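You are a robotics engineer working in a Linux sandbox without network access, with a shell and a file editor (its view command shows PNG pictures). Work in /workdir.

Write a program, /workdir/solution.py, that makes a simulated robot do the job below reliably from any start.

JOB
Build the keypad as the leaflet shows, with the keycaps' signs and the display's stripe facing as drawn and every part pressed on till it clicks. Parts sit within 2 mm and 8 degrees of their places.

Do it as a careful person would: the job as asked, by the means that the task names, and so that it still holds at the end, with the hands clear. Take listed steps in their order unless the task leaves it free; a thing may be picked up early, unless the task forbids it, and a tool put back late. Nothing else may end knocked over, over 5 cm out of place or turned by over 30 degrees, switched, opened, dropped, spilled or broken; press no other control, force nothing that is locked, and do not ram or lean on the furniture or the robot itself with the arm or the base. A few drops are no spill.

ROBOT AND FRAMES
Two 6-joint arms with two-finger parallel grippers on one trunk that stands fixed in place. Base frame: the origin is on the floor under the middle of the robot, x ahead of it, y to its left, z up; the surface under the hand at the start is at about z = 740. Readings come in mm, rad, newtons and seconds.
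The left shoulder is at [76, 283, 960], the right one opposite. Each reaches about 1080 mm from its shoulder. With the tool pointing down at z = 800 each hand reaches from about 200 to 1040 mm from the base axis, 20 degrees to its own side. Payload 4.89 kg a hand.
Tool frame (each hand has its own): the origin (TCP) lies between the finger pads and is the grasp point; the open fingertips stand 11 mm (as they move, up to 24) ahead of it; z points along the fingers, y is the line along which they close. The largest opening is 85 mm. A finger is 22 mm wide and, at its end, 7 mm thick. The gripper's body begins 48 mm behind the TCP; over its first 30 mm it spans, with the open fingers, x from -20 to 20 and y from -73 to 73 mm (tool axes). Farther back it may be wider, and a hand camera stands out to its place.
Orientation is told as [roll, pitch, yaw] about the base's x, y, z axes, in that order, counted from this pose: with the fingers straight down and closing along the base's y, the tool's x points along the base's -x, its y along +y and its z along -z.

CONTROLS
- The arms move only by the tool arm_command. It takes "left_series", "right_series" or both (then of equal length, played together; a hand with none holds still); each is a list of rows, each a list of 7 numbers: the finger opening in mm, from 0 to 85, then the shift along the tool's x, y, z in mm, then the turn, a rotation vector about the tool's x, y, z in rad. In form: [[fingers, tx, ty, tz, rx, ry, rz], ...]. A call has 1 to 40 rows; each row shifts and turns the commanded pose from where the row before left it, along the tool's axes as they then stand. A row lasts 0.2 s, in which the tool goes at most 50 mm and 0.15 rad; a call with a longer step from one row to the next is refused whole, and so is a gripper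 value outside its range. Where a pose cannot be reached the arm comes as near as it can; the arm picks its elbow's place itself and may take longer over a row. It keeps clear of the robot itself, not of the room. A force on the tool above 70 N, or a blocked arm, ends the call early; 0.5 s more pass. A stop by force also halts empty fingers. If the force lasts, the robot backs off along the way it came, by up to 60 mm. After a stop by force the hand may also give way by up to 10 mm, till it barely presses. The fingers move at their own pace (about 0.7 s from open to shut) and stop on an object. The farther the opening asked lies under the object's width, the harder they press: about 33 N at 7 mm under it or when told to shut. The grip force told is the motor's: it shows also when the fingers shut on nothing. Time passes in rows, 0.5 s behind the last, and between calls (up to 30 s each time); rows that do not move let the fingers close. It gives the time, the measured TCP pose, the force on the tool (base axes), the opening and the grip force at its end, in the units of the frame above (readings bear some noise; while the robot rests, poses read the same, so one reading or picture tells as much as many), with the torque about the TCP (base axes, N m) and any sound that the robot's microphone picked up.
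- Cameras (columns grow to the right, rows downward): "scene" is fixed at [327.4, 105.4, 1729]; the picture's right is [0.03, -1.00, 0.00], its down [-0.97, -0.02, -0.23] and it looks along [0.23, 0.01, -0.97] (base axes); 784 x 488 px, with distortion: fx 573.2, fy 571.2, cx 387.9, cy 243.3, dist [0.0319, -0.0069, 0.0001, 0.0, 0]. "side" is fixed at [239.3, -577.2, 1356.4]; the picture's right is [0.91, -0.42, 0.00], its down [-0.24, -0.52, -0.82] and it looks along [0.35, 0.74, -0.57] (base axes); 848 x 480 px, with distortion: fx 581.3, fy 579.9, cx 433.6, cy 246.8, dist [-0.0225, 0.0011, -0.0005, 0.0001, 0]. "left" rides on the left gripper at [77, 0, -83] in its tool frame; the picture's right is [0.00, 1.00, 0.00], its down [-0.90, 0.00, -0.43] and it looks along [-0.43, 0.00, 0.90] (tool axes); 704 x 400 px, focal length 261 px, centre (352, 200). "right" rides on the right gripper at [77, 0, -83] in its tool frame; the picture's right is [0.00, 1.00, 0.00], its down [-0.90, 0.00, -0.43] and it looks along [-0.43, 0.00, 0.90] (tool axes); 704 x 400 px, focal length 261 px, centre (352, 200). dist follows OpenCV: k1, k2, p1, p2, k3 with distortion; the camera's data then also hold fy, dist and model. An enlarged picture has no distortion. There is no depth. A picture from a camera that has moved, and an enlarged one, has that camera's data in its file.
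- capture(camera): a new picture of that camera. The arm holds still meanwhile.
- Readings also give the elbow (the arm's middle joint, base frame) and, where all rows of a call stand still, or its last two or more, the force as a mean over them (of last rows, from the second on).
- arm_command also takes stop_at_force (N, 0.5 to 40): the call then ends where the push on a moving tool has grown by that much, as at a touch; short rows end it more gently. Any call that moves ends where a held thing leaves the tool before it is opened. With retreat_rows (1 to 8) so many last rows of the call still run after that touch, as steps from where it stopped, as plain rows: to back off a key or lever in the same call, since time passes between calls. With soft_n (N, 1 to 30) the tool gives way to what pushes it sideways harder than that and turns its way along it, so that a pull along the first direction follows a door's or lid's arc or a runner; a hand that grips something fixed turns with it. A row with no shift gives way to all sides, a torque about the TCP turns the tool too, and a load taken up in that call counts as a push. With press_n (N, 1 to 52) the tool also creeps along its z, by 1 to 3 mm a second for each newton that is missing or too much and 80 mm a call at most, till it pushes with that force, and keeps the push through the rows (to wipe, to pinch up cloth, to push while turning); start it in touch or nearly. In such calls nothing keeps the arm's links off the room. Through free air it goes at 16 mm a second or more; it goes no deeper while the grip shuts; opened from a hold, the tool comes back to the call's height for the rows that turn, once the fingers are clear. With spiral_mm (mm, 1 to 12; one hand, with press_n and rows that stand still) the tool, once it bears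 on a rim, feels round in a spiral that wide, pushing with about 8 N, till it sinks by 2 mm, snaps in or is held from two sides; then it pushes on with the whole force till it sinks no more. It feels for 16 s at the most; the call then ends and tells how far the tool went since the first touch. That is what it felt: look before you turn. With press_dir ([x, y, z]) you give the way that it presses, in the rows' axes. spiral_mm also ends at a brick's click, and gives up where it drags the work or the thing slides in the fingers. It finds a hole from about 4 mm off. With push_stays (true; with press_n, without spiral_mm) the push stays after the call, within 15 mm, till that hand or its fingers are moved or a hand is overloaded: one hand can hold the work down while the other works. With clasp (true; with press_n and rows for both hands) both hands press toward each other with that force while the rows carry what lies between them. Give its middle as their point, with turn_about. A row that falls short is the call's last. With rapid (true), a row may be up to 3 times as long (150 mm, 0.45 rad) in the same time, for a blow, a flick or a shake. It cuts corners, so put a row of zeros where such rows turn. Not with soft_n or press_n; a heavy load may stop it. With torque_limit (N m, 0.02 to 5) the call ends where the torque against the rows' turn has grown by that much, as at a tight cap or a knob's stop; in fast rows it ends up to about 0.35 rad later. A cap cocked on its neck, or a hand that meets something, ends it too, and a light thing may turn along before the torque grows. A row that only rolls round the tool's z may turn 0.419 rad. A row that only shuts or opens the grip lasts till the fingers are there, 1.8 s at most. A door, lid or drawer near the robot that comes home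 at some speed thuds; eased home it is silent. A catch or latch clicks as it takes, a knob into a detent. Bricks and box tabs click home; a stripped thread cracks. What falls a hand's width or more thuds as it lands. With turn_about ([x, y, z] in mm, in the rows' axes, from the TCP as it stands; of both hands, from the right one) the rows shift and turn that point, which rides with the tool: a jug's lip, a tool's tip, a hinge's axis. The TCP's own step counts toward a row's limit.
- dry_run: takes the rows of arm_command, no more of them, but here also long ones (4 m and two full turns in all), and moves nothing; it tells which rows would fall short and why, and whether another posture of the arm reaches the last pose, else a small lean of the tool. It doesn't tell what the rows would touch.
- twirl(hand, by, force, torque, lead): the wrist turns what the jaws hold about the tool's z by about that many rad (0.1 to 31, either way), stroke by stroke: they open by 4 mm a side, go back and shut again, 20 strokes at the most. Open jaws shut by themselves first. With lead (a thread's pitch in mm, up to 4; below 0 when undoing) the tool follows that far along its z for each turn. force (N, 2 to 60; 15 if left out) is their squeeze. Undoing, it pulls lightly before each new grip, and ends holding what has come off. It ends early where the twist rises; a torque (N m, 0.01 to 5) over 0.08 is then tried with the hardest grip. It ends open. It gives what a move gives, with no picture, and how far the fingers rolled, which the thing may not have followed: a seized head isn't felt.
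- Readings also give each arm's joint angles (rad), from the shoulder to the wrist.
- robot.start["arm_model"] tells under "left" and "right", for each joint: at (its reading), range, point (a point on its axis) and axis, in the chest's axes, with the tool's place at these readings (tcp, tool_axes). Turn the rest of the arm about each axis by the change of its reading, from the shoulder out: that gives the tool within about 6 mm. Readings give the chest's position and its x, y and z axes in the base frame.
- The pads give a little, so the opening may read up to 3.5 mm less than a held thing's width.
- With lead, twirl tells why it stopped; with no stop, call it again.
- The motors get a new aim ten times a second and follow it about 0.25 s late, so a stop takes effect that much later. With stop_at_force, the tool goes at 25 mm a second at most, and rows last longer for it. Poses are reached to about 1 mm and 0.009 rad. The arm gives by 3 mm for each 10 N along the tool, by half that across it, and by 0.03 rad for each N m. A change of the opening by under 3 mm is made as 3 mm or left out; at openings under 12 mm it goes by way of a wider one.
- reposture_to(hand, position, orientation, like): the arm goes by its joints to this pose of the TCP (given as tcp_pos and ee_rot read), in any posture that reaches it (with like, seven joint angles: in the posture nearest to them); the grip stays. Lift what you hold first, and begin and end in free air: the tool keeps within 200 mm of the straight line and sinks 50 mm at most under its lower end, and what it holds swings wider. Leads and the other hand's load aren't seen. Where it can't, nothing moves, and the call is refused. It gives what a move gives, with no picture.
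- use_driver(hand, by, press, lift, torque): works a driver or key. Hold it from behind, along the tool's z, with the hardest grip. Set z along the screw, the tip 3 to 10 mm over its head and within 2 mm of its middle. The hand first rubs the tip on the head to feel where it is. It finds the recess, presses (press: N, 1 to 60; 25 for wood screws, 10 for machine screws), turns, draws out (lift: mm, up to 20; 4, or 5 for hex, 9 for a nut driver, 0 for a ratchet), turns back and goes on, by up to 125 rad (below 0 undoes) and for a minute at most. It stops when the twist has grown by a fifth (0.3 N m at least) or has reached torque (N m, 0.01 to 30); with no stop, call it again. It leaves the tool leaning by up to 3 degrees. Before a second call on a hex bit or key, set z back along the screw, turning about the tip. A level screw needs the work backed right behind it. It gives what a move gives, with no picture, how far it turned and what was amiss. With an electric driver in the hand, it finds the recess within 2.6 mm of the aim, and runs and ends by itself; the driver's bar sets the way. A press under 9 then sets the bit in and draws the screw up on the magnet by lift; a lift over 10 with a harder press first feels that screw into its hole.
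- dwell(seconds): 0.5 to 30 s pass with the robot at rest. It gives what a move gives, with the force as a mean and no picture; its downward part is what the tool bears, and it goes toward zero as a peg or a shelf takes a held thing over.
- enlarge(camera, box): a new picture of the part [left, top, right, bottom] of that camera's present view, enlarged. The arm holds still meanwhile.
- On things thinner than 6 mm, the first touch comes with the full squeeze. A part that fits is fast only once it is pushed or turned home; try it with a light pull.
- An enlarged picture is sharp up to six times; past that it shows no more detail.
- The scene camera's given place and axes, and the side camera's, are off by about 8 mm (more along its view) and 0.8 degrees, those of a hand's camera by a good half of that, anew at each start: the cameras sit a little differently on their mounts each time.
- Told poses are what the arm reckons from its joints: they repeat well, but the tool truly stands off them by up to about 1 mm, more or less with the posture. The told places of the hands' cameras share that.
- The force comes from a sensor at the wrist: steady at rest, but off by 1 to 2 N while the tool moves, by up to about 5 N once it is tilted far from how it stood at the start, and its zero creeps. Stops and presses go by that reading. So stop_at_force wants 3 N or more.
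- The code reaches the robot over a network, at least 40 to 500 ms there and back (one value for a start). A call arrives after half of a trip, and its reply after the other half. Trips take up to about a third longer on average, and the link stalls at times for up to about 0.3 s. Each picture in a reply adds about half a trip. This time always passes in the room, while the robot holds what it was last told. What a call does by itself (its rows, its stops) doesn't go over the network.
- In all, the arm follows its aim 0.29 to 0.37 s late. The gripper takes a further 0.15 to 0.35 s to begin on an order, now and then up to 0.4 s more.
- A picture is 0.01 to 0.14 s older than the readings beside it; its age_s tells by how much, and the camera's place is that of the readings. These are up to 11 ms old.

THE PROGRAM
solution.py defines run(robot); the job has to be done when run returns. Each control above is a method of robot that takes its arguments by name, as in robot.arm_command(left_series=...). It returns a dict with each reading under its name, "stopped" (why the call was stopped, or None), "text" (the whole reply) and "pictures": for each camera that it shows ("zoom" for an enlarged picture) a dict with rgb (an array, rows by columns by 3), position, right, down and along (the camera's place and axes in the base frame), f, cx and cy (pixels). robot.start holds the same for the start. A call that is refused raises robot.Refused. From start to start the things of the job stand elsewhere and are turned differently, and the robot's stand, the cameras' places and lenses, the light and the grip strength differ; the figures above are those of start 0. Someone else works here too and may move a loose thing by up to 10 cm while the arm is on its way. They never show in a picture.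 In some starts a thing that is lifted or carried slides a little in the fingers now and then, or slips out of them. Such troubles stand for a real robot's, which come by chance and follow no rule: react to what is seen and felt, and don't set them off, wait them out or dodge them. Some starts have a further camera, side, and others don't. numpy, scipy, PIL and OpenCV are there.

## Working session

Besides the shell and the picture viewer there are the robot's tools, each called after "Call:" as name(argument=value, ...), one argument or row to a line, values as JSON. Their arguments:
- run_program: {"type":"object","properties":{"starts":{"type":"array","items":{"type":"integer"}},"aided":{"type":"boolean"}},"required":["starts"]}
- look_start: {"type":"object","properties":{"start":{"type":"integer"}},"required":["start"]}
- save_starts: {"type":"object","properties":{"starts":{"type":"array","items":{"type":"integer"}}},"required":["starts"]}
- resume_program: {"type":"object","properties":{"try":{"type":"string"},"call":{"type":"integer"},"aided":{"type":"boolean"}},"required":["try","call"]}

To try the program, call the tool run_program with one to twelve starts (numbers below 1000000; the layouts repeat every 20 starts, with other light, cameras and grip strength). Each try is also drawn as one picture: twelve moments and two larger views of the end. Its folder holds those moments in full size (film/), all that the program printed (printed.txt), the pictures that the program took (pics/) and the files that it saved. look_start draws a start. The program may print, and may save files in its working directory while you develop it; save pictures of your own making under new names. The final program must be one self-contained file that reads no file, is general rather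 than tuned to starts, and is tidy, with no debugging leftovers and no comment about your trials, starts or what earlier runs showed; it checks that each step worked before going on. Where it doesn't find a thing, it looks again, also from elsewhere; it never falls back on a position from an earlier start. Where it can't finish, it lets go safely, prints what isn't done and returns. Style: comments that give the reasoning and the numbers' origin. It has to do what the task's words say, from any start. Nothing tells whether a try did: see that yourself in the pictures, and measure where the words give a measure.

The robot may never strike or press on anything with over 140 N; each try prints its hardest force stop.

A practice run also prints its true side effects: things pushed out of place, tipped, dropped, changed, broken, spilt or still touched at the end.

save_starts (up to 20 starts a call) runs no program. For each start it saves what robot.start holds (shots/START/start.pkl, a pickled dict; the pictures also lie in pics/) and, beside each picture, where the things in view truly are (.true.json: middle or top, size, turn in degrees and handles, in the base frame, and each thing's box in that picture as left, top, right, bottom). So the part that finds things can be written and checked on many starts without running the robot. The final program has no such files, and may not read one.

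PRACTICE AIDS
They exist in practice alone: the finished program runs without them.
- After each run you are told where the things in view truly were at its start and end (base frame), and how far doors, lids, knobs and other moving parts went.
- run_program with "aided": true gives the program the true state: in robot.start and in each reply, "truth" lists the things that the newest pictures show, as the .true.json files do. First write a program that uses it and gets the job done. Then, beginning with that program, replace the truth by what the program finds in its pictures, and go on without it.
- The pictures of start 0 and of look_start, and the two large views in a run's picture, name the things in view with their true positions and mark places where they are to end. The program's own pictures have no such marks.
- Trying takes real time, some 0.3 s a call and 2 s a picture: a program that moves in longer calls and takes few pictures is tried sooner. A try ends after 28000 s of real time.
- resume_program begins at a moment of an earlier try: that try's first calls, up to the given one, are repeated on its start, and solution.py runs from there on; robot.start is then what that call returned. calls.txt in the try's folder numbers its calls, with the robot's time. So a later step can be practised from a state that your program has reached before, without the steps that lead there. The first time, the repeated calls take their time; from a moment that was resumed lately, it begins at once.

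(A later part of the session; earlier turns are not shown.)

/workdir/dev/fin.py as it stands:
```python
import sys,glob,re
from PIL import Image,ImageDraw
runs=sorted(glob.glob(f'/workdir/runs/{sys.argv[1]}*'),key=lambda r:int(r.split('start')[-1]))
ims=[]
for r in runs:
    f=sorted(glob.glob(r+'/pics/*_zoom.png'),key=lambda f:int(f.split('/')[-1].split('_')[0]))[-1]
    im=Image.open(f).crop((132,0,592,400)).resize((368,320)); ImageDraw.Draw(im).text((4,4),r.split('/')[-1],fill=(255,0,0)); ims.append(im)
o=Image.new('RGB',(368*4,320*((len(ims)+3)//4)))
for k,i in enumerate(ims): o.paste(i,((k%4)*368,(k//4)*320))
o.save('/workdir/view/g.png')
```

Call:
run_program(
  starts=[300,301,302,303,304,305,306,307,308,309],
)

```text
start 300: the program ran to its end; ended at 1396 s after 887 calls; force stops 0; side effects: none; picture: runs/041_start300/film.png
truly, at the start (base frame, mm): keypad case middle [516.0, -12.0, 756.0], turned 179.0 degrees; key switch middle [546.0, 353.0, 748.0], turned 155.0 degrees; key switch middle [575.0, 97.0, 748.0], turned -66.0 degrees; key switch middle [509.0, 254.0, 748.0], turned 119.0 degrees; key switch middle [733.0, 48.0, 748.0], turned -95.0 degrees; key switch middle [645.0, 86.0, 748.0], turned 75.0 degrees; key switch middle [479.0, 77.0, 748.0], turned -161.0 degrees; key switch middle [719.0, -49.0, 748.0], turned 6.0 degrees; key switch middle [525.0, 181.0, 748.0], turned 65.0 degrees; red keycap middle [722.0, -108.0, 745.0], turned -48.0 degrees; yellow keycap middle [769.0, -149.0, 745.0], turned 36.0 degrees; white keycap middle [719.0, 199.0, 745.0], turned -30.0 degrees; purple keycap middle [690.0, 91.0, 745.0], turned -5.0 degrees; blue keycap middle [672.0, -116.0, 745.0], turned -5.0 degrees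; orange keycap middle [603.0, -141.0, 745.0], turned 50.0 degrees; green keycap middle [566.0, -211.0, 745.0], turned -14.0 degrees
truly, at the end (base frame, mm): keypad case middle [514.0, -11.0, 756.0], turned 178.0 degrees; key switch middle [474.0, 26.0, 763.0], turned 178.0 degrees; key switch middle [474.0, -2.0, 763.0], turned -92.0 degrees; key switch middle [501.0, 26.0, 763.0], turned 88.0 degrees; key switch middle [528.0, -3.0, 763.0], turned -92.0 degrees; key switch middle [555.0, 24.0, 763.0], turned 88.0 degrees; key switch middle [501.0, -2.0, 763.0], turned -91.0 degrees; key switch middle [555.0, -4.0, 763.0], turned -1.0 degrees; key switch middle [528.0, 25.0, 763.0], turned 88.0 degrees; red keycap middle [555.0, -4.0, 771.0], turned -91.0 degrees; yellow keycap middle [528.0, -3.0, 771.0], turned 178.0 degrees; white keycap middle [501.0, -2.0, 771.0], turned -2.0 degrees; purple keycap middle [474.0, -2.0, 771.0], turned -2.0 degrees; blue keycap middle [555.0, 24.0, 771.0], turned 178.0 degrees; orange keycap middle [528.0, 25.0, 771.0], turned 178.0 degrees; green keycap middle [501.0, 26.0, 771.0], turned 179.0 degrees
A part has slipped out of the left hand; it will be looked for.
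A part has slipped out of the right hand; it will be looked for.
The keypad is built.

start 301: the program ran to its end; ended at 613 s after 492 calls; force stops 0; side effects: none; picture: runs/041_start301/film.png
truly, at the start (base frame, mm): keypad case middle [543.0, 113.0, 756.0], turned -88.0 degrees; key switch middle [596.0, 391.0, 748.0], turned -116.0 degrees; key switch middle [436.0, 10.0, 748.0], turned -151.0 degrees; key switch middle [451.0, 248.0, 748.0], turned 124.0 degrees; key switch middle [634.0, 5.0, 748.0], turned 78.0 degrees; key switch middle [393.0, 185.0, 748.0], turned -141.0 degrees; key switch middle [594.0, 219.0, 748.0], turned 56.0 degrees; key switch middle [544.0, -60.0, 748.0], turned 162.0 degrees; key switch middle [649.0, -77.0, 748.0], turned 20.0 degrees; red keycap middle [661.0, -129.0, 745.0], turned -121.0 degrees; yellow keycap middle [740.0, -116.0, 745.0], turned -31.0 degrees; white keycap middle [676.0, 282.0, 745.0], turned -15.0 degrees; purple keycap middle [687.0, 98.0, 745.0], turned 126.0 degrees; blue keycap middle [375.0, -65.0, 745.0], turned 125.0 degrees; orange keycap middle [336.0, 56.0, 745.0], turned 133.0 degrees; green keycap middle [569.0, 2.0, 745.0], turned 176.0 degrees
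truly, at the end (base frame, mm): keypad case middle [542.0, 113.0, 756.0], turned -88.0 degrees; key switch middle [507.0, 71.0, 763.0], turned -178.0 degrees; key switch middle [533.0, 126.0, 763.0], turned -89.0 degrees; key switch middle [505.0, 125.0, 763.0], turned 1.0 degrees; key switch middle [533.0, 153.0, 763.0], turned -178.0 degrees; key switch middle [506.0, 98.0, 763.0], turned -178.0 degrees; key switch middle [505.0, 152.0, 763.0], turned 2.0 degrees; key switch middle [534.0, 99.0, 763.0], turned -88.0 degrees; key switch middle [535.0, 72.0, 763.0], turned 91.0 degrees; red keycap middle [533.0, 153.0, 771.0], turned -88.0 degrees; yellow keycap middle [533.0, 126.0, 771.0], turned -88.0 degrees; white keycap middle [534.0, 99.0, 771.0], turned -88.0 degrees; purple keycap middle [535.0, 72.0, 771.0], turned 92.0 degrees; blue keycap middle [505.0, 152.0, 771.0], turned -88.0 degrees; orange keycap middle [505.0, 125.0, 771.0], turned -88.0 degrees; green keycap middle [506.0, 98.0, 771.0], turned -88.0 degrees
The keypad is built.

start 302: the program ran to its end; ended at 1101 s after 737 calls; force stops 0; side effects: none; picture: runs/041_start302/film.png
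truly, at the start (base frame, mm): keypad case middle [539.0, 189.0, 756.0], turned -74.0 degrees; key switch middle [724.0, 5.0, 748.0], turned -13.0 degrees; key switch middle [599.0, 41.0, 748.0], turned -10.0 degrees; key switch middle [748.0, 138.0, 748.0], turned 118.0 degrees; key switch middle [524.0, -68.0, 748.0], turned -50.0 degrees; key switch middle [783.0, -147.0, 748.0], turned -72.0 degrees; key switch middle [645.0, -163.0, 748.0], turned 86.0 degrees; key switch middle [761.0, 47.0, 748.0], turned 128.0 degrees; key switch middle [720.0, 190.0, 748.0], turned 167.0 degrees; red keycap middle [653.0, -129.0, 745.0], turned -82.0 degrees; yellow keycap middle [654.0, -321.0, 745.0], turned 104.0 degrees; white keycap middle [637.0, -269.0, 745.0], turned -93.0 degrees; purple keycap middle [680.0, -82.0, 745.0], turned -69.0 degrees; blue keycap middle [563.0, -45.0, 745.0], turned 31.0 degrees; orange keycap middle [852.0, -185.0, 745.0], turned 170.0 degrees; green keycap middle [787.0, -60.0, 745.0], turned -104.0 degrees
truly, at the end (base frame, mm): keypad case middle [538.0, 190.0, 756.0], turned -75.0 degrees; key switch middle [534.0, 175.0, 763.0], turned 105.0 degrees; key switch middle [520.0, 227.0, 763.0], turned 105.0 degrees; key switch middle [507.0, 167.0, 763.0], turned -75.0 degrees; key switch middle [527.0, 201.0, 763.0], turned 15.0 degrees; key switch middle [493.0, 219.0, 763.0], turned 15.0 degrees; key switch middle [541.0, 148.0, 763.0], turned 105.0 degrees; key switch middle [514.0, 141.0, 763.0], turned 106.0 degrees; key switch middle [500.0, 193.0, 763.0], turned 105.0 degrees; red keycap middle [520.0, 227.0, 771.0], turned 15.0 degrees; yellow keycap middle [527.0, 201.0, 771.0], turned -75.0 degrees; white keycap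 middle [534.0, 175.0, 771.0], turned -75.0 degrees; purple keycap middle [541.0, 148.0, 771.0], turned 106.0 degrees; blue keycap middle [493.0, 219.0, 771.0], turned -75.0 degrees; orange keycap middle [500.0, 193.0, 771.0], turned -75.0 degrees; green keycap middle [507.0, 167.0, 771.0], turned -75.0 degrees
A part has slipped out of the left hand; it will be looked for.
A part has slipped out of the right hand; it will be looked for.
A part has slipped out of the right hand; it will be looked for.
A part has slipped out of the right hand; it will be looked for.
A part has slipped out of the right hand; it will be looked for.
The keypad is built.

start 303: the program ran to its end; ended at 635 s after 515 calls; force stops 0; side effects: none; picture: runs/041_start303/film.png
truly, at the start (base frame, mm): keypad case middle [596.0, -100.0, 756.0], turned 70.0 degrees; key switch middle [679.0, 121.0, 748.0], turned 179.0 degrees; key switch middle [635.0, 132.0, 748.0], turned 111.0 degrees; key switch middle [749.0, 75.0, 748.0], turned 83.0 degrees; key switch middle [661.0, 169.0, 748.0], turned 88.0 degrees; key switch middle [674.0, 244.0, 748.0], turned -39.0 degrees; key switch middle [525.0, 23.0, 748.0], turned -94.0 degrees; key switch middle [482.0, 46.0, 748.0], turned -100.0 degrees; key switch middle [545.0, 193.0, 748.0], turned -85.0 degrees; red keycap middle [723.0, -123.0, 745.0], turned 168.0 degrees; yellow keycap middle [453.0, -142.0, 745.0], turned -95.0 degrees; white keycap middle [601.0, -332.0, 745.0], turned -33.0 degrees; purple keycap middle [783.0, -190.0, 745.0], turned -93.0 degrees; blue keycap middle [512.0, 111.0, 745.0], turned 129.0 degrees; orange keycap middle [523.0, -262.0, 745.0], turned 3.0 degrees; green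 keycap middle [393.0, -97.0, 745.0], turned -141.0 degrees
truly, at the end (base frame, mm): keypad case middle [648.0, -82.0, 756.0], turned 66.0 degrees; key switch middle [672.0, -49.0, 763.0], turned 65.0 degrees; key switch middle [664.0, -134.0, 763.0], turned -23.0 degrees; key switch middle [661.0, -73.0, 763.0], turned -23.0 degrees; key switch middle [675.0, -109.0, 763.0], turned -25.0 degrees; key switch middle [697.0, -60.0, 763.0], turned -114.0 degrees; key switch middle [638.0, -122.0, 763.0], turned -25.0 degrees; key switch middle [649.0, -98.0, 763.0], turned -114.0 degrees; key switch middle [686.0, -85.0, 763.0], turned 156.0 degrees; red keycap middle [638.0, -122.0, 771.0], turned -115.0 degrees; yellow keycap middle [649.0, -98.0, 771.0], turned 66.0 degrees; white keycap middle [661.0, -73.0, 771.0], turned 65.0 degrees; purple keycap middle [672.0, -49.0, 771.0], turned -114.0 degrees; blue keycap middle [664.0, -134.0, 771.0], turned 66.0 degrees; orange keycap middle [675.0, -109.0, 771.0], turned 66.0 degrees; green keycap middle [686.0, -85.0, 771.0], turned 66.0 degrees
The keypad is built.

start 304: the program ran to its end; ended at 672 s after 495 calls; force stops 0; side effects: none; picture: runs/041_start304/film.png
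truly, at the start (base frame, mm): keypad case middle [534.0, 0.0, 756.0], turned -83.0 degrees; key switch middle [629.0, 146.0, 748.0], turned -105.0 degrees; key switch middle [406.0, 178.0, 748.0], turned 170.0 degrees; key switch middle [664.0, 231.0, 748.0], turned 91.0 degrees; key switch middle [388.0, -25.0, 748.0], turned -153.0 degrees; key switch middle [625.0, 341.0, 748.0], turned 117.0 degrees; key switch middle [653.0, 11.0, 748.0], turned -6.0 degrees; key switch middle [403.0, 96.0, 748.0], turned 162.0 degrees; key switch middle [661.0, 94.0, 748.0], turned -18.0 degrees; red keycap middle [659.0, -69.0, 745.0], turned 157.0 degrees; yellow keycap middle [564.0, -240.0, 745.0], turned 153.0 degrees; white keycap middle [520.0, -198.0, 745.0], turned -39.0 degrees; purple keycap middle [600.0, -138.0, 745.0], turned -91.0 degrees; blue keycap middle [455.0, -115.0, 745.0], turned -58.0 degrees; orange keycap middle [549.0, -321.0, 745.0], turned -93.0 degrees; green keycap middle [607.0, -300.0, 745.0], turned -52.0 degrees
truly, at the end (base frame, mm): keypad case middle [558.0, 62.0, 756.0], turned -90.0 degrees; key switch middle [550.0, 21.0, 763.0], turned 90.0 degrees; key switch middle [522.0, 48.0, 763.0], turned 0.0 degrees; key switch middle [550.0, 75.0, 763.0], turned -90.0 degrees; key switch middle [522.0, 21.0, 763.0], turned 1.0 degrees; key switch middle [549.0, 102.0, 763.0], turned 89.0 degrees; key switch middle [550.0, 48.0, 763.0], turned -89.0 degrees; red keycap middle [549.0, 102.0, 771.0], turned -88.0 degrees; yellow keycap middle [550.0, 75.0, 771.0], turned -89.0 degrees; white keycap middle [550.0, 48.0, 771.0], turned 0.0 degrees; purple keycap middle [550.0, 21.0, 771.0], turned -90.0 degrees; blue keycap middle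 [521.0, 102.0, 771.0], turned -90.0 degrees; orange keycap middle [522.0, 75.0, 771.0], turned -90.0 degrees; green keycap middle [522.0, 48.0, 771.0], turned -90.0 degrees; black keycap middle [522.0, 21.0, 771.0], turned -90.0 degrees; keypad knob middle [589.0, 16.0, 770.0], turned 16.0 degrees
The keypad is built.

start 305: the program ran to its end; ended at 602 s after 508 calls; force stops 0; side effects: none; picture: runs/041_start305/film.png
truly, at the start (base frame, mm): keypad case middle [551.0, 5.0, 756.0], turned -173.0 degrees; key switch middle [474.0, -103.0, 748.0], turned -65.0 degrees; key switch middle [629.0, 105.0, 748.0], turned 13.0 degrees; key switch middle [473.0, 289.0, 748.0], turned -128.0 degrees; key switch middle [653.0, -168.0, 748.0], turned 87.0 degrees; key switch middle [652.0, 141.0, 748.0], turned 92.0 degrees; key switch middle [384.0, 145.0, 748.0], turned 17.0 degrees; key switch middle [631.0, -99.0, 748.0], turned 47.0 degrees; key switch middle [531.0, 234.0, 748.0], turned -17.0 degrees; red keycap middle [703.0, -139.0, 745.0], turned -55.0 degrees; yellow keycap middle [505.0, -293.0, 745.0], turned -166.0 degrees; white keycap middle [678.0, -81.0, 745.0], turned -9.0 degrees; purple keycap middle [448.0, -260.0, 745.0], turned -142.0 degrees; blue keycap middle [511.0, -237.0, 745.0], turned -58.0 degrees; orange keycap middle [693.0, 187.0, 745.0], turned 23.0 degrees; green keycap middle [572.0, -432.0, 745.0], turned -90.0 degrees
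truly, at the end (base frame, mm): keypad case middle [551.0, 5.0, 756.0], turned -173.0 degrees; key switch middle [563.0, 15.0, 763.0], turned -83.0 degrees; key switch middle [510.0, 9.0, 763.0], turned 7.0 degrees; key switch middle [506.0, 36.0, 763.0], turned -84.0 degrees; key switch middle [536.0, 12.0, 763.0], turned 97.0 degrees; key switch middle [587.0, 46.0, 763.0], turned 97.0 degrees; key switch middle [560.0, 43.0, 763.0], turned 7.0 degrees; key switch middle [590.0, 18.0, 763.0], turned 7.0 degrees; key switch middle [533.0, 39.0, 763.0], turned 7.0 degrees; red keycap middle [590.0, 18.0, 771.0], turned -83.0 degrees; yellow keycap middle [563.0, 15.0, 771.0], turned -173.0 degrees; white keycap middle [536.0, 12.0, 771.0], turned 6.0 degrees; purple keycap middle [510.0, 9.0, 771.0], turned -174.0 degrees; blue keycap middle [587.0, 46.0, 771.0], turned -173.0 degrees; orange keycap middle [560.0, 43.0, 771.0], turned -173.0 degrees; green keycap middle [533.0, 39.0, 771.0], turned -173.0 degrees
The keypad is built.

start 306: the program ran to its end; ended at 674 s after 497 calls; force stops 0; side effects: none; picture: runs/041_start306/film.png
truly, at the start (base frame, mm): keypad case middle [531.0, -76.0, 756.0], turned -64.0 degrees; key switch middle [728.0, -246.0, 748.0], turned -175.0 degrees; key switch middle [633.0, 218.0, 748.0], turned -76.0 degrees; key switch middle [698.0, 7.0, 748.0], turned 127.0 degrees; key switch middle [527.0, 247.0, 748.0], turned -153.0 degrees; key switch middle [799.0, 51.0, 748.0], turned -94.0 degrees; key switch middle [522.0, 73.0, 748.0], turned 97.0 degrees; key switch middle [780.0, 91.0, 748.0], turned -180.0 degrees; key switch middle [642.0, 45.0, 748.0], turned 154.0 degrees; red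 keycap middle [479.0, -187.0, 745.0], turned 94.0 degrees; yellow keycap middle [674.0, -221.0, 745.0], turned 82.0 degrees; white keycap middle [601.0, -268.0, 745.0], turned -138.0 degrees; purple keycap middle [690.0, -44.0, 745.0], turned -91.0 degrees; blue keycap middle [751.0, -204.0, 745.0], turned 29.0 degrees; orange keycap middle [657.0, -10.0, 745.0], turned 87.0 degrees; green keycap middle [768.0, -130.0, 745.0], turned -106.0 degrees
truly, at the end (base frame, mm): keypad case middle [530.0, -76.0, 756.0], turned -64.0 degrees; key switch middle [529.0, -91.0, 763.0], turned 116.0 degrees; key switch middle [504.0, -104.0, 763.0], turned -154.0 degrees; key switch middle [517.0, -67.0, 763.0], turned -154.0 degrees; key switch middle [516.0, -128.0, 763.0], turned 116.0 degrees; key switch middle [541.0, -116.0, 763.0], turned -154.0 degrees; key switch middle [480.0, -55.0, 763.0], turned 26.0 degrees; key switch middle [492.0, -80.0, 763.0], turned 116.0 degrees; key switch middle [505.0, -43.0, 763.0], turned -153.0 degrees; red keycap middle [505.0, -43.0, 771.0], turned -154.0 degrees; yellow keycap middle [517.0, -67.0, 771.0], turned -64.0 degrees; white keycap middle [529.0, -91.0, 771.0], turned 116.0 degrees; purple keycap middle [541.0, -116.0, 771.0], turned 116.0 degrees; blue keycap middle [480.0, -55.0, 771.0], turned -64.0 degrees; orange keycap middle [492.0, -80.0, 771.0], turned -63.0 degrees; green keycap middle [504.0, -104.0, 771.0], turned -64.0 degrees
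The keypad is built.

start 307: the program ran to its end; ended at 667 s after 521 calls; force stops 0; side effects: none; picture: runs/041_start307/film.png
truly, at the start (base frame, mm): keypad case middle [336.0, 172.0, 756.0], turned 168.0 degrees; key switch middle [594.0, 66.0, 748.0], turned -161.0 degrees; key switch middle [660.0, 325.0, 748.0], turned 34.0 degrees; key switch middle [644.0, 187.0, 748.0], turned -104.0 degrees; key switch middle [586.0, 185.0, 748.0], turned 132.0 degrees; key switch middle [599.0, 126.0, 748.0], turned 141.0 degrees; key switch middle [547.0, 271.0, 748.0], turned -121.0 degrees; key switch middle [678.0, 111.0, 748.0], turned 122.0 degrees; key switch middle [518.0, -176.0, 748.0], turned -86.0 degrees; red keycap middle [531.0, -301.0, 745.0], turned 14.0 degrees; yellow keycap middle [545.0, -74.0, 745.0], turned 75.0 degrees; white keycap middle [556.0, -139.0, 745.0], turned 67.0 degrees; purple keycap middle [639.0, -19.0, 745.0], turned 76.0 degrees; blue keycap middle [694.0, -71.0, 745.0], turned 58.0 degrees; orange keycap middle [627.0, -56.0, 745.0], turned 102.0 degrees; green keycap middle [706.0, -293.0, 745.0], turned 122.0 degrees
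truly, at the end (base frame, mm): keypad case middle [335.0, 172.0, 756.0], turned 168.0 degrees; key switch middle [382.0, 199.0, 763.0], turned 167.0 degrees; key switch middle [303.0, 215.0, 763.0], turned -12.0 degrees; key switch middle [356.0, 204.0, 763.0], turned -103.0 degrees; key switch middle [324.0, 182.0, 763.0], turned 168.0 degrees; key switch middle [297.0, 188.0, 763.0], turned 168.0 degrees; key switch middle [350.0, 177.0, 763.0], turned -102.0 degrees; key switch middle [329.0, 210.0, 763.0], turned 168.0 degrees; key switch middle [376.0, 171.0, 763.0], turned -102.0 degrees; red keycap middle [376.0, 171.0, 771.0], turned -12.0 degrees; yellow keycap middle [350.0, 177.0, 771.0], turned 169.0 degrees; white keycap middle [324.0, 182.0, 771.0], turned 78.0 degrees; purple keycap middle [297.0, 188.0, 771.0], turned -12.0 degrees; blue keycap middle [382.0, 199.0, 771.0], turned 168.0 degrees; orange keycap middle [356.0, 204.0, 771.0], turned 168.0 degrees; green keycap middle [329.0, 210.0, 771.0], turned 168.0 degrees
The keypad is built.

start 308: the program ran to its end; ended at 644 s after 518 calls; force stops 0; side effects: none; picture: runs/041_start308/film.png
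truly, at the start (base frame, mm): keypad case middle [710.0, -92.0, 756.0], turned 164.0 degrees; key switch middle [660.0, 77.0, 748.0], turned -75.0 degrees; key switch middle [756.0, 157.0, 748.0], turned 22.0 degrees; key switch middle [592.0, 29.0, 748.0], turned -86.0 degrees; key switch middle [616.0, -199.0, 748.0], turned 105.0 degrees; key switch middle [694.0, 38.0, 748.0], turned -100.0 degrees; key switch middle [615.0, 71.0, 748.0], turned 110.0 degrees; key switch middle [746.0, 63.0, 748.0], turned 150.0 degrees; key switch middle [733.0, 100.0, 748.0], turned -93.0 degrees; red keycap middle [727.0, -305.0, 745.0], turned -175.0 degrees; yellow keycap middle [698.0, -238.0, 745.0], turned -147.0 degrees; white keycap middle [659.0, -193.0, 745.0], turned 29.0 degrees; purple keycap middle [615.0, -241.0, 745.0], turned 177.0 degrees; blue keycap middle [552.0, -67.0, 745.0], turned -53.0 degrees; orange keycap middle [547.0, -111.0, 745.0], turned -16.0 degrees; green keycap middle [466.0, -296.0, 745.0], turned 15.0 degrees
truly, at the end (base frame, mm): keypad case middle [710.0, -92.0, 756.0], turned 165.0 degrees; key switch middle [758.0, -68.0, 763.0], turned -105.0 degrees; key switch middle [680.0, -46.0, 763.0], turned -15.0 degrees; key switch middle [699.0, -81.0, 763.0], turned -105.0 degrees; key switch middle [725.0, -88.0, 763.0], turned 165.0 degrees; key switch middle [751.0, -95.0, 763.0], turned -105.0 degrees; key switch middle [732.0, -61.0, 763.0], turned 74.0 degrees; key switch middle [673.0, -73.0, 763.0], turned 165.0 degrees; key switch middle [706.0, -54.0, 763.0], turned -106.0 degrees; red keycap middle [751.0, -95.0, 771.0], turned 164.0 degrees; yellow keycap middle [725.0, -88.0, 771.0], turned 164.0 degrees; white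 keycap middle [699.0, -81.0, 771.0], turned -16.0 degrees; purple keycap middle [673.0, -73.0, 771.0], turned 164.0 degrees; blue keycap middle [758.0, -68.0, 771.0], turned 164.0 degrees; orange keycap middle [732.0, -61.0, 771.0], turned 165.0 degrees; green keycap middle [706.0, -54.0, 771.0], turned 164.0 degrees
The keypad is built.

start 309: the program ran to its end; ended at 679 s after 492 calls; force stops 0; side effects: none; picture: runs/041_start309/film.png
truly, at the start (base frame, mm): keypad case middle [465.0, 39.0, 756.0], turned -46.0 degrees; key switch middle [437.0, 242.0, 748.0], turned 141.0 degrees; key switch middle [645.0, 160.0, 748.0], turned -53.0 degrees; key switch middle [534.0, 380.0, 748.0], turned 35.0 degrees; key switch middle [657.0, 120.0, 748.0], turned -51.0 degrees; key switch middle [643.0, 3.0, 748.0], turned -88.0 degrees; key switch middle [732.0, 313.0, 748.0], turned 12.0 degrees; key switch middle [490.0, 236.0, 748.0], turned -96.0 degrees; key switch middle [703.0, 108.0, 748.0], turned -136.0 degrees; red keycap middle [647.0, 40.0, 745.0], turned 101.0 degrees; yellow keycap middle [611.0, -112.0, 745.0], turned 168.0 degrees; white keycap middle [581.0, 55.0, 745.0], turned 45.0 degrees; purple keycap middle [563.0, -267.0, 745.0], turned 67.0 degrees; blue keycap middle [667.0, -45.0, 745.0], turned 59.0 degrees; orange keycap middle [691.0, 290.0, 745.0], turned 10.0 degrees; green keycap middle [743.0, -12.0, 745.0], turned 116.0 degrees
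truly, at the end (base frame, mm): keypad case middle [464.0, 39.0, 756.0], turned -46.0 degrees; key switch middle [468.0, 24.0, 763.0], turned 134.0 degrees; key switch middle [410.0, 43.0, 763.0], turned -46.0 degrees; key switch middle [448.0, 4.0, 763.0], turned -46.0 degrees; key switch middle [487.0, 4.0, 763.0], turned -46.0 degrees; key switch middle [430.0, 62.0, 763.0], turned 134.0 degrees; key switch middle [467.0, -15.0, 763.0], turned -45.0 degrees; key switch middle [449.0, 43.0, 763.0], turned -136.0 degrees; key switch middle [429.0, 23.0, 763.0], turned -136.0 degrees; red keycap middle [430.0, 62.0, 771.0], turned 45.0 degrees; yellow keycap middle [449.0, 43.0, 771.0], turned -46.0 degrees; white keycap middle [468.0, 24.0, 771.0], turned -46.0 degrees; purple keycap middle [487.0, 4.0, 771.0], turned -46.0 degrees; blue keycap middle [410.0, 43.0, 771.0], turned -45.0 degrees; orange keycap middle [429.0, 23.0, 771.0], turned -47.0 degrees; green keycap middle [448.0, 4.0, 771.0], turned -45.0 degrees
The keypad is built.
```

```bash
cd /workdir && python3 dev/fin.py 041_; head -5 runs/041_start300/calls.txt | cut -c1-300; for d in runs/041_*; do echo $d $(grep -c -i "snap\|click" $d/calls.txt) $(grep -c -i "thud" $d/calls.txt) $(ls $d/pics/*_zoom.png | wc -l); done; cat dev/seq.py dev/mont2.py
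```

```text
1 1.6 s arm_command
2 1.8 s enlarge
3 3.3 s arm_command
4 3.5 s enlarge
5 5.6 s arm_command
runs/041_start300 0 0 211
runs/041_start301 0 0 92
runs/041_start302 0 0 164
runs/041_start303 0 0 95
runs/041_start304 0 0 94
runs/041_start305 0 0 94
runs/041_start306 0 0 95
runs/041_start307 0 0 98
runs/041_start308 0 0 95
runs/041_start309 0 0 92
import sys,json,glob,os
run=sys.argv[1]; a,b=map(int,sys.argv[2:4])
L=[l.split() for l in open(f'/workdir/runs/{run}/calls.txt')]
pics=sorted(glob.glob(f'/workdir/runs/{run}/pics/*_zoom.json'),key=lambda f:int(f.split('/')[-1].split('_')[0]))
k=0;out='';t0=0
for l in L:
    n,t=int(l[0]),float(l[1])
    if l[3]=='enlarge':
        j=json.load(open(pics[k])); k+=1
        if a<=n<=b: out+=f" |{n}:{os.path.basename(pics[k-1])[:-10]} z{j['position'][2]:.0f} f{j['f']/261:.1f}|"+('\n' if j['f']/261<1.45 else '')
    elif a<=n<=b: out+=f' {t-t0:.1f}'
    t0=t
print(out+' END',n)
import sys,glob
from PIL import Image,ImageDraw
run=sys.argv[1]; ids=sys.argv[2].split(',')
o=Image.new('RGB',(400*4,228*((len(ids)+3)//4)))
    im=Image.open(f'/workdir/runs/{run}/pics/{int(i):03d}_zoom.png').resize((400,228),Image.LANCZOS); ImageDraw.Draw(im).text((4,4),i,fill=(255,0,0)); o.paste(im,((k%4)*400,(k//4)*228))
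o.save('/workdir/view/g.png')
```

View /workdir/view/g.png

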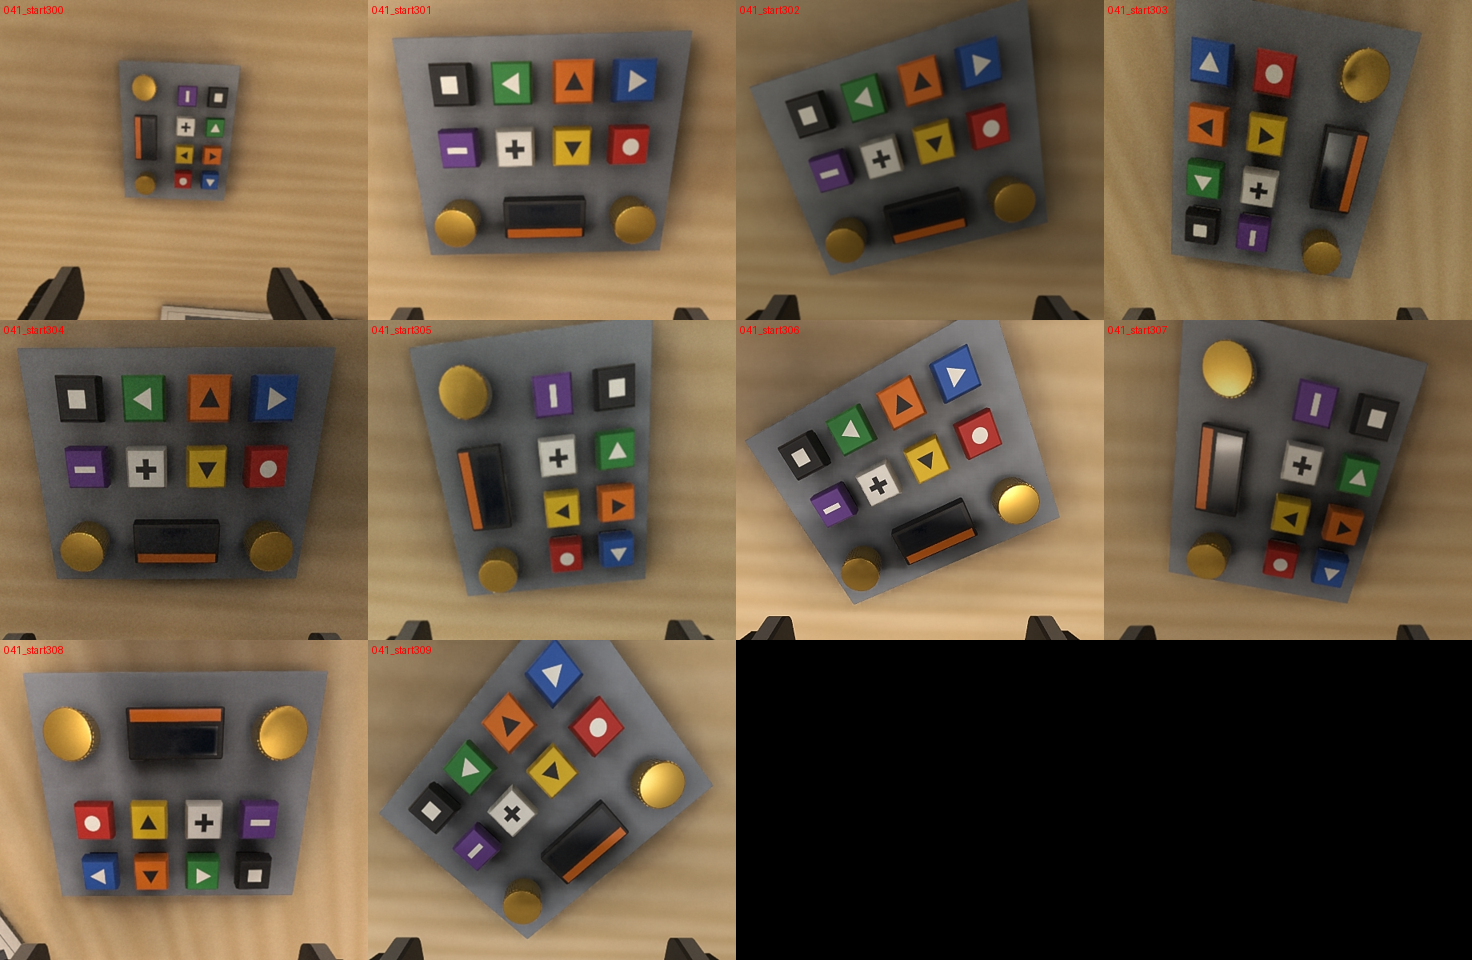

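```bash
cd /workdir && python3 dev/seq.py 041_start300 40 900 | cut -c1-330
```

```text
 2.1 1.5 1.0 2.2 1.6 |45:056 z876 f5.0| |46:057 z876 f1.4|
 1.2 1.0 1.0 2.2 1.0 1.1 1.0 1.0 1.0 1.0 1.0 1.4 1.0 1.8 |61:076 z913 f2.2| 1.3 1.0 |64:079 z877 f5.0| 2.1 1.6 1.1 2.6 1.6 |70:087 z877 f5.0| |71:088 z877 f1.4|
 1.1 1.9 1.0 1.0 1.0 1.0 1.0 1.0 1.1 1.0 1.6 1.0 3.0 2.6 |86:106 z914 f2.2| 3.0 0.9 |89:109 z880 f5.0| 2.1 1.4 1.0 2.6 1.6 |95:117 z879 f5.0| |96:118 z879 f1.4|
 1.1 1.0 1.2 2.2 1.0 1.0 1.0 1.1 1.0 1.0 1.6 1.0 1.5 |110:134 z915 f2.2| 1.7 1.0 |113:137 z879 f5.0| 2.1 1.0 1.0 1.7 1.0 2.0 1.6 |121:146 z880 f5.0| |122:147 z880 f1.4|
 1.1 1.1 1.0 2.0 1.1 1.0 1.0 1.0 1.0 1.1 1.0 1.4 1.0 1.8 |137:164 z916 f2.2| 1.5 1.0 |140:168 z880 f5.0| 2.1 1.0 1.7 1.0 1.7 1.6 |147:175 z878 f5.0| |148:177 z878 f1.4|
 1.1 1.0 2.0 1.0 1.0 1.0 1.0 1.0 1.0 1.0 1.4 1.0 1.6 |162:192 z915 f2.2| 2.0 1.0 |165:195 z879 f5.0| 2.1 1.6 1.0 2.4 1.7 |171:202 z879 f5.0| |172:203 z879 f1.4|
 1.2 1.0 2.2 1.0 1.0 1.0 1.0 1.0 1.0 1.0 1.4 1.1 2.0 |186:218 z916 f2.2| 1.9 1.1 |189:222 z880 f5.0| 2.1 1.0 1.7 1.0 2.1 1.7 |196:229 z1037 f1.3|
 2.9 |198:232 z1058 f1.6| 4.5 |200:234 z1057 f1.6| 3.4 |202:236 z910 f1.8| 3.8 |204:238 z909 f1.8| 3.9 |206:241 z909 f1.8| 6.3 |208:243 z909 f1.8| 6.7 |210:245 z915 f2.2| 1.5 1.0 |213:249 z880 f5.0| 2.1 1.7 1.0 1.8 1.6 |219:255 z879 f5.0| |220:256 z879 f1.4|
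 1.1 1.0 2.0 1.0 1.0 1.0 1.0 1.0 1.0 1.4 1.0 2.4 |233:270 z914 f2.2| 1.9 1.0 |236:273 z878 f5.0| 2.1 1.0 1.5 1.0 3.6 1.6 |243:281 z878 f5.0| |244:282 z878 f1.4|
 1.1 1.0 1.7 1.0 1.0 1.0 1.0 1.0 1.1 1.0 1.0 1.0 1.4 1.0 1.8 |260:299 z915 f2.2| 2.5 1.0 |263:302 z879 f3.5| 2.2 1.6 0.9 2.9 1.6 |269:309 z880 f3.5| |270:310 z880 f1.4|
 1.1 1.6 1.0 1.0 1.0 1.0 1.1 1.1 1.0 1.5 1.0 1.0 1.1 1.0 1.0 1.0 1.0 1.5 1.0 1.1 1.0 1.0 1.0 1.0 1.0 1.0 1.0 1.0 1.4 1.1 3.2 3.2 |303:345 z913 f2.2| 2.4 1.0 |306:348 z878 f5.0| 2.1 1.0 1.4 1.1 2.4 1.2 |313:355 z888 f5.0| |314:356 z888 f1.4|
 1.2 2.1 1.0 1.0 1.0 1.0 1.0 1.0 1.4 1.1 2.0 |326:369 z915 f2.2| 2.1 1.0 |329:372 z879 f5.0| 2.1 1.0 1.6 1.3 4.4 1.2 |336:379 z886 f5.0| |337:381 z886 f1.4|
 1.1 2.1 1.0 1.0 1.1 1.0 1.0 1.9 1.0 5.4 2.7 |349:393 z915 f2.2| 1.9 0.9 |352:396 z879 f5.0| 2.1 1.6 1.1 3.2 1.2 |358:403 z889 f5.0| |359:404 z889 f1.4|
 1.1 2.1 1.0 1.0 1.0 1.0 1.0 1.0 1.8 1.0 1.8 |371:416 z915 f2.2| 1.3 1.0 |374:420 z878 f5.0| 2.1 1.4 1.2 2.8 1.2 |380:426 z888 f5.0| |381:427 z888 f1.4|
 1.1 1.1 1.0 2.1 1.0 1.0 1.0 1.0 1.0 1.0 1.4 1.0 3.1 2.8 |396:443 z915 f2.2| 1.3 1.0 |399:446 z878 f5.0| 2.1 1.0 1.0 1.4 1.2 5.4 1.2 |407:454 z887 f5.0| |408:455 z887 f1.4|
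 1.1 1.1 2.1 1.0 1.0 1.1 1.0 1.0 1.4 1.0 5.5 |420:468 z914 f2.2| 4.5 1.0 |423:471 z877 f5.0| 2.1 1.0 1.4 1.2 3.3 1.8 |430:478 z1036 f1.3|
 2.8 |432:481 z1057 f1.6| 4.5 |434:483 z1056 f1.6| 3.4 |436:485 z908 f1.8| 4.0 |438:487 z908 f1.8| 3.9 |440:489 z908 f1.8| 1.7 |442:491 z908 f1.8| 34.3 1.0 2.6 1.4 1.2 1.1 1.8 2.6 1.8 2.1 1.4 1.0 6.4 |456:506 z1057 f1.6| 4.4 |458:508 z1056 f1.6| 3.7 |460:511 z908 f1.8| 3.9 |462:513 z909 f1.8| 3.9 |464:515 z908 f1.8| 1.3 |466:517
 1.1 1.0 2.2 1.0 1.0 1.0 1.0 1.0 1.0 1.9 1.0 2.0 |491:543 z914 f2.2| 1.5 1.0 |494:546 z878 f5.0| 2.1 1.1 1.4 1.0 5.8 1.2 |501:553 z887 f5.0| |502:554 z887 f1.4|
 1.1 |504:556 z896 f1.0|
 1.2 1.2 |507:559 z887 f5.0| |508:560 z887 f1.4|
 1.2 2.0 1.0 1.1 1.0 1.0 1.0 1.4 1.0 5.4 |519:572 z915 f2.2| 1.4 1.0 |522:575 z878 f5.0| 2.1 1.1 1.4 1.0 2.2 1.3 |529:582 z887 f5.0| |530:583 z887 f1.4|
 1.1 1.0 2.1 1.0 1.0 1.0 1.0 1.1 1.0 1.8 1.0 1.8 |543:596 z915 f2.2| 1.9 1.0 |546:600 z878 f5.0| 2.1 1.0 1.4 1.0 2.0 1.0 |553:607 z892 f5.0| |554:608 z892 f1.4|
 1.1 2.9 1.0 1.0 1.0 1.0 1.0 1.0 1.9 1.0 1.8 |566:620 z914 f2.2| 1.8 1.2 |569:623 z878 f5.0| 2.1 1.0 1.4 1.0 1.8 1.0 |576:630 z892 f5.0| |577:631 z893 f1.4|
 1.2 3.1 1.0 1.0 1.0 1.0 1.1 1.4 1.0 1.6 |588:643 z1035 f1.3|
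 1.6 |590:645 z1155 f1.3|
 2.0 |592:647 z935 f1.6| 3.0 |594:649 z935 f1.6| 4.8 |596:651 z935 f1.6| 2.9 |598:653 z1036 f1.3|
 2.8 |600:655 z1056 f1.6| 4.6 |602:657 z1056 f1.6| 3.6 |604:659 z908 f1.8| 3.9 |606:661 z908 f1.8| 4.0 |608:664 z908 f1.8| 1.3 |610:666 z908 f1.8| 7.5 |612:668 z1035 f1.3|
 1.8 4.3 1.0 1.1 1.0 1.1 1.0 0.9 1.1 1.0 1.0 1.0 1.0 1.0 1.6 |628:684 z1035 f1.3|
 2.8 |630:686 z1056 f1.6| 4.5 |632:688 z1056 f1.6| 2.9 |634:690 z908 f1.8| 3.9 |636:692 z908 f1.8| 3.9 |638:695 z908 f1.8| 1.7 |640:697 z907 f1.8| 12.2 1.2 2.6 1.0 1.4 1.2 1.2 1.8 1.0 1.8 |651:708 z1035 f1.3|
 2.8 |653:710 z1056 f1.6| 4.5 |655:712 z1056 f1.6| 3.4 |657:714 z908 f1.8| 4.0 |659:716 z908 f1.8| 3.9 |661:718 z907 f1.8| 1.5 |663:721 z908 f1.8| 11.7 1.2 2.6 1.0 1.0 1.7 1.1 1.2 1.4 1.0 5.4 |675:733 z1035 f1.3|
 2.8 |677:735 z1056 f1.6| 4.5 |679:737 z1056 f1.6| 3.3 |681:739 z908 f1.8| 4.0 |683:741 z908 f1.8| 3.9 |685:744 z908 f1.8| 1.3 |687:746 z908 f1.8| 10.7 1.2 2.6 1.6 1.2 1.2 1.4 1.0 3.2 |697:756 z1035 f1.3|
 2.8 |699:758 z1055 f1.6| 4.5 |701:760 z1055 f1.6| 3.0 |703:762 z907 f1.8| 3.9 |705:764 z907 f1.8| 3.9 |707:766 z907 f1.8| 1.9 |709:768 z908 f1.8| 11.0 1.4 2.6 1.4 1.2 1.2 1.4 1.0 6.2 |719:779 z1035 f1.3|
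 2.8 |721:781 z1056 f1.6| 4.5 |723:783 z1056 f1.6| 3.7 |725:785 z908 f1.8| 3.9 |727:787 z908 f1.8| 3.9 |729:789 z908 f1.8| 1.3 |731:791 z908 f1.8| 12.3 1.2 2.6 1.4 1.2 1.2 1.4 1.0 1.8 |741:802 z1036 f1.3|
 2.8 |743:804 z1055 f1.6| 4.5 |745:806 z1055 f1.6| 3.4 |747:808 z908 f1.8| 4.0 |749:810 z908 f1.8| 4.0 |751:812 z908 f1.8| 1.5 |753:814 z908 f1.8| 11.4 1.8 1.4 1.0 2.0 |759:820 z1036 f1.3|
 2.8 |761:822 z1056 f1.6| 4.5 |763:824 z1056 f1.6| 3.2 |765:826 z908 f1.8| 3.9 |767:829 z908 f1.8| 4.0 |769:831 z908 f1.8| 1.6 |771:833 z908 f1.8| 12.7 1.2 2.6 1.0 1.4 1.4 1.2 1.8 1.0 1.9 |782:844 z1036 f1.3|
 1.6 |784:846 z1155 f1.3|
 2.9 |786:848 z1056 f1.6| 4.5 |788:850 z1056 f1.6| 2.8 |790:852 z908 f1.8| 4.0 |792:854 z908 f1.8| 4.0 |794:856 z908 f1.8| 1.9 |796:858 z908 f1.8| 9.8 1.2 2.6 1.0 1.6 1.2 1.2 1.4 1.2 5.4 |807:870 z1034 f1.3|
 2.8 |809:872 z1055 f1.6| 4.5 |811:874 z1055 f1.6| 3.6 |813:876 z908 f1.8| 3.9 |815:878 z908 f1.8| 4.0 |817:880 z907 f1.8| 1.3 |819:882 z907 f1.8| 15.4 1.8 1.6 1.0 4.0 |825:888 z1035 f1.3|
 2.8 |827:891 z1056 f1.6| 4.5 |829:893 z1055 f1.6| 3.3 |831:895 z908 f1.8| 4.0 |833:897 z908 f1.8| 3.9 |835:899 z908 f1.8| 1.5 |837:901 z908 f1.8| 8.2 |839:903 z1035 f1.3|
 1.6 |841:905 z1155 f1.3|
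 2.3 3.2 1.0 1.0 1.2 1.0 1.1 1.0 1.0 1.0 1.0 1.0 1.0 1.6 |856:920 z1035 f1.3|
 2.8 |858:922 z1056 f1.6| 4.5 |860:924 z1056 f1.6| 3.6 |862:926 z908 f1.8| 3.9 |864:928 z908 f1.8| 4.0 |866:930 z908 f1.8| 1.3 |868:933 z908 f1.8| 8.1 |870:935 z1036 f1.3|
 1.8 3.5 1.0 1.0 1.0 1.0 1.0 1.0 1.1 0.9 1.1 1.0 1.0 1.0 1.0 1.0 3.0 END 887
```

```bash
cd /workdir && python3 dev/mont2.py 041_start300 309,310,645,647,649,651,659,661,664,666,690,697,714,739,762,785,808,826,852,876,895,901,926,933
```

```text
(no output)
```

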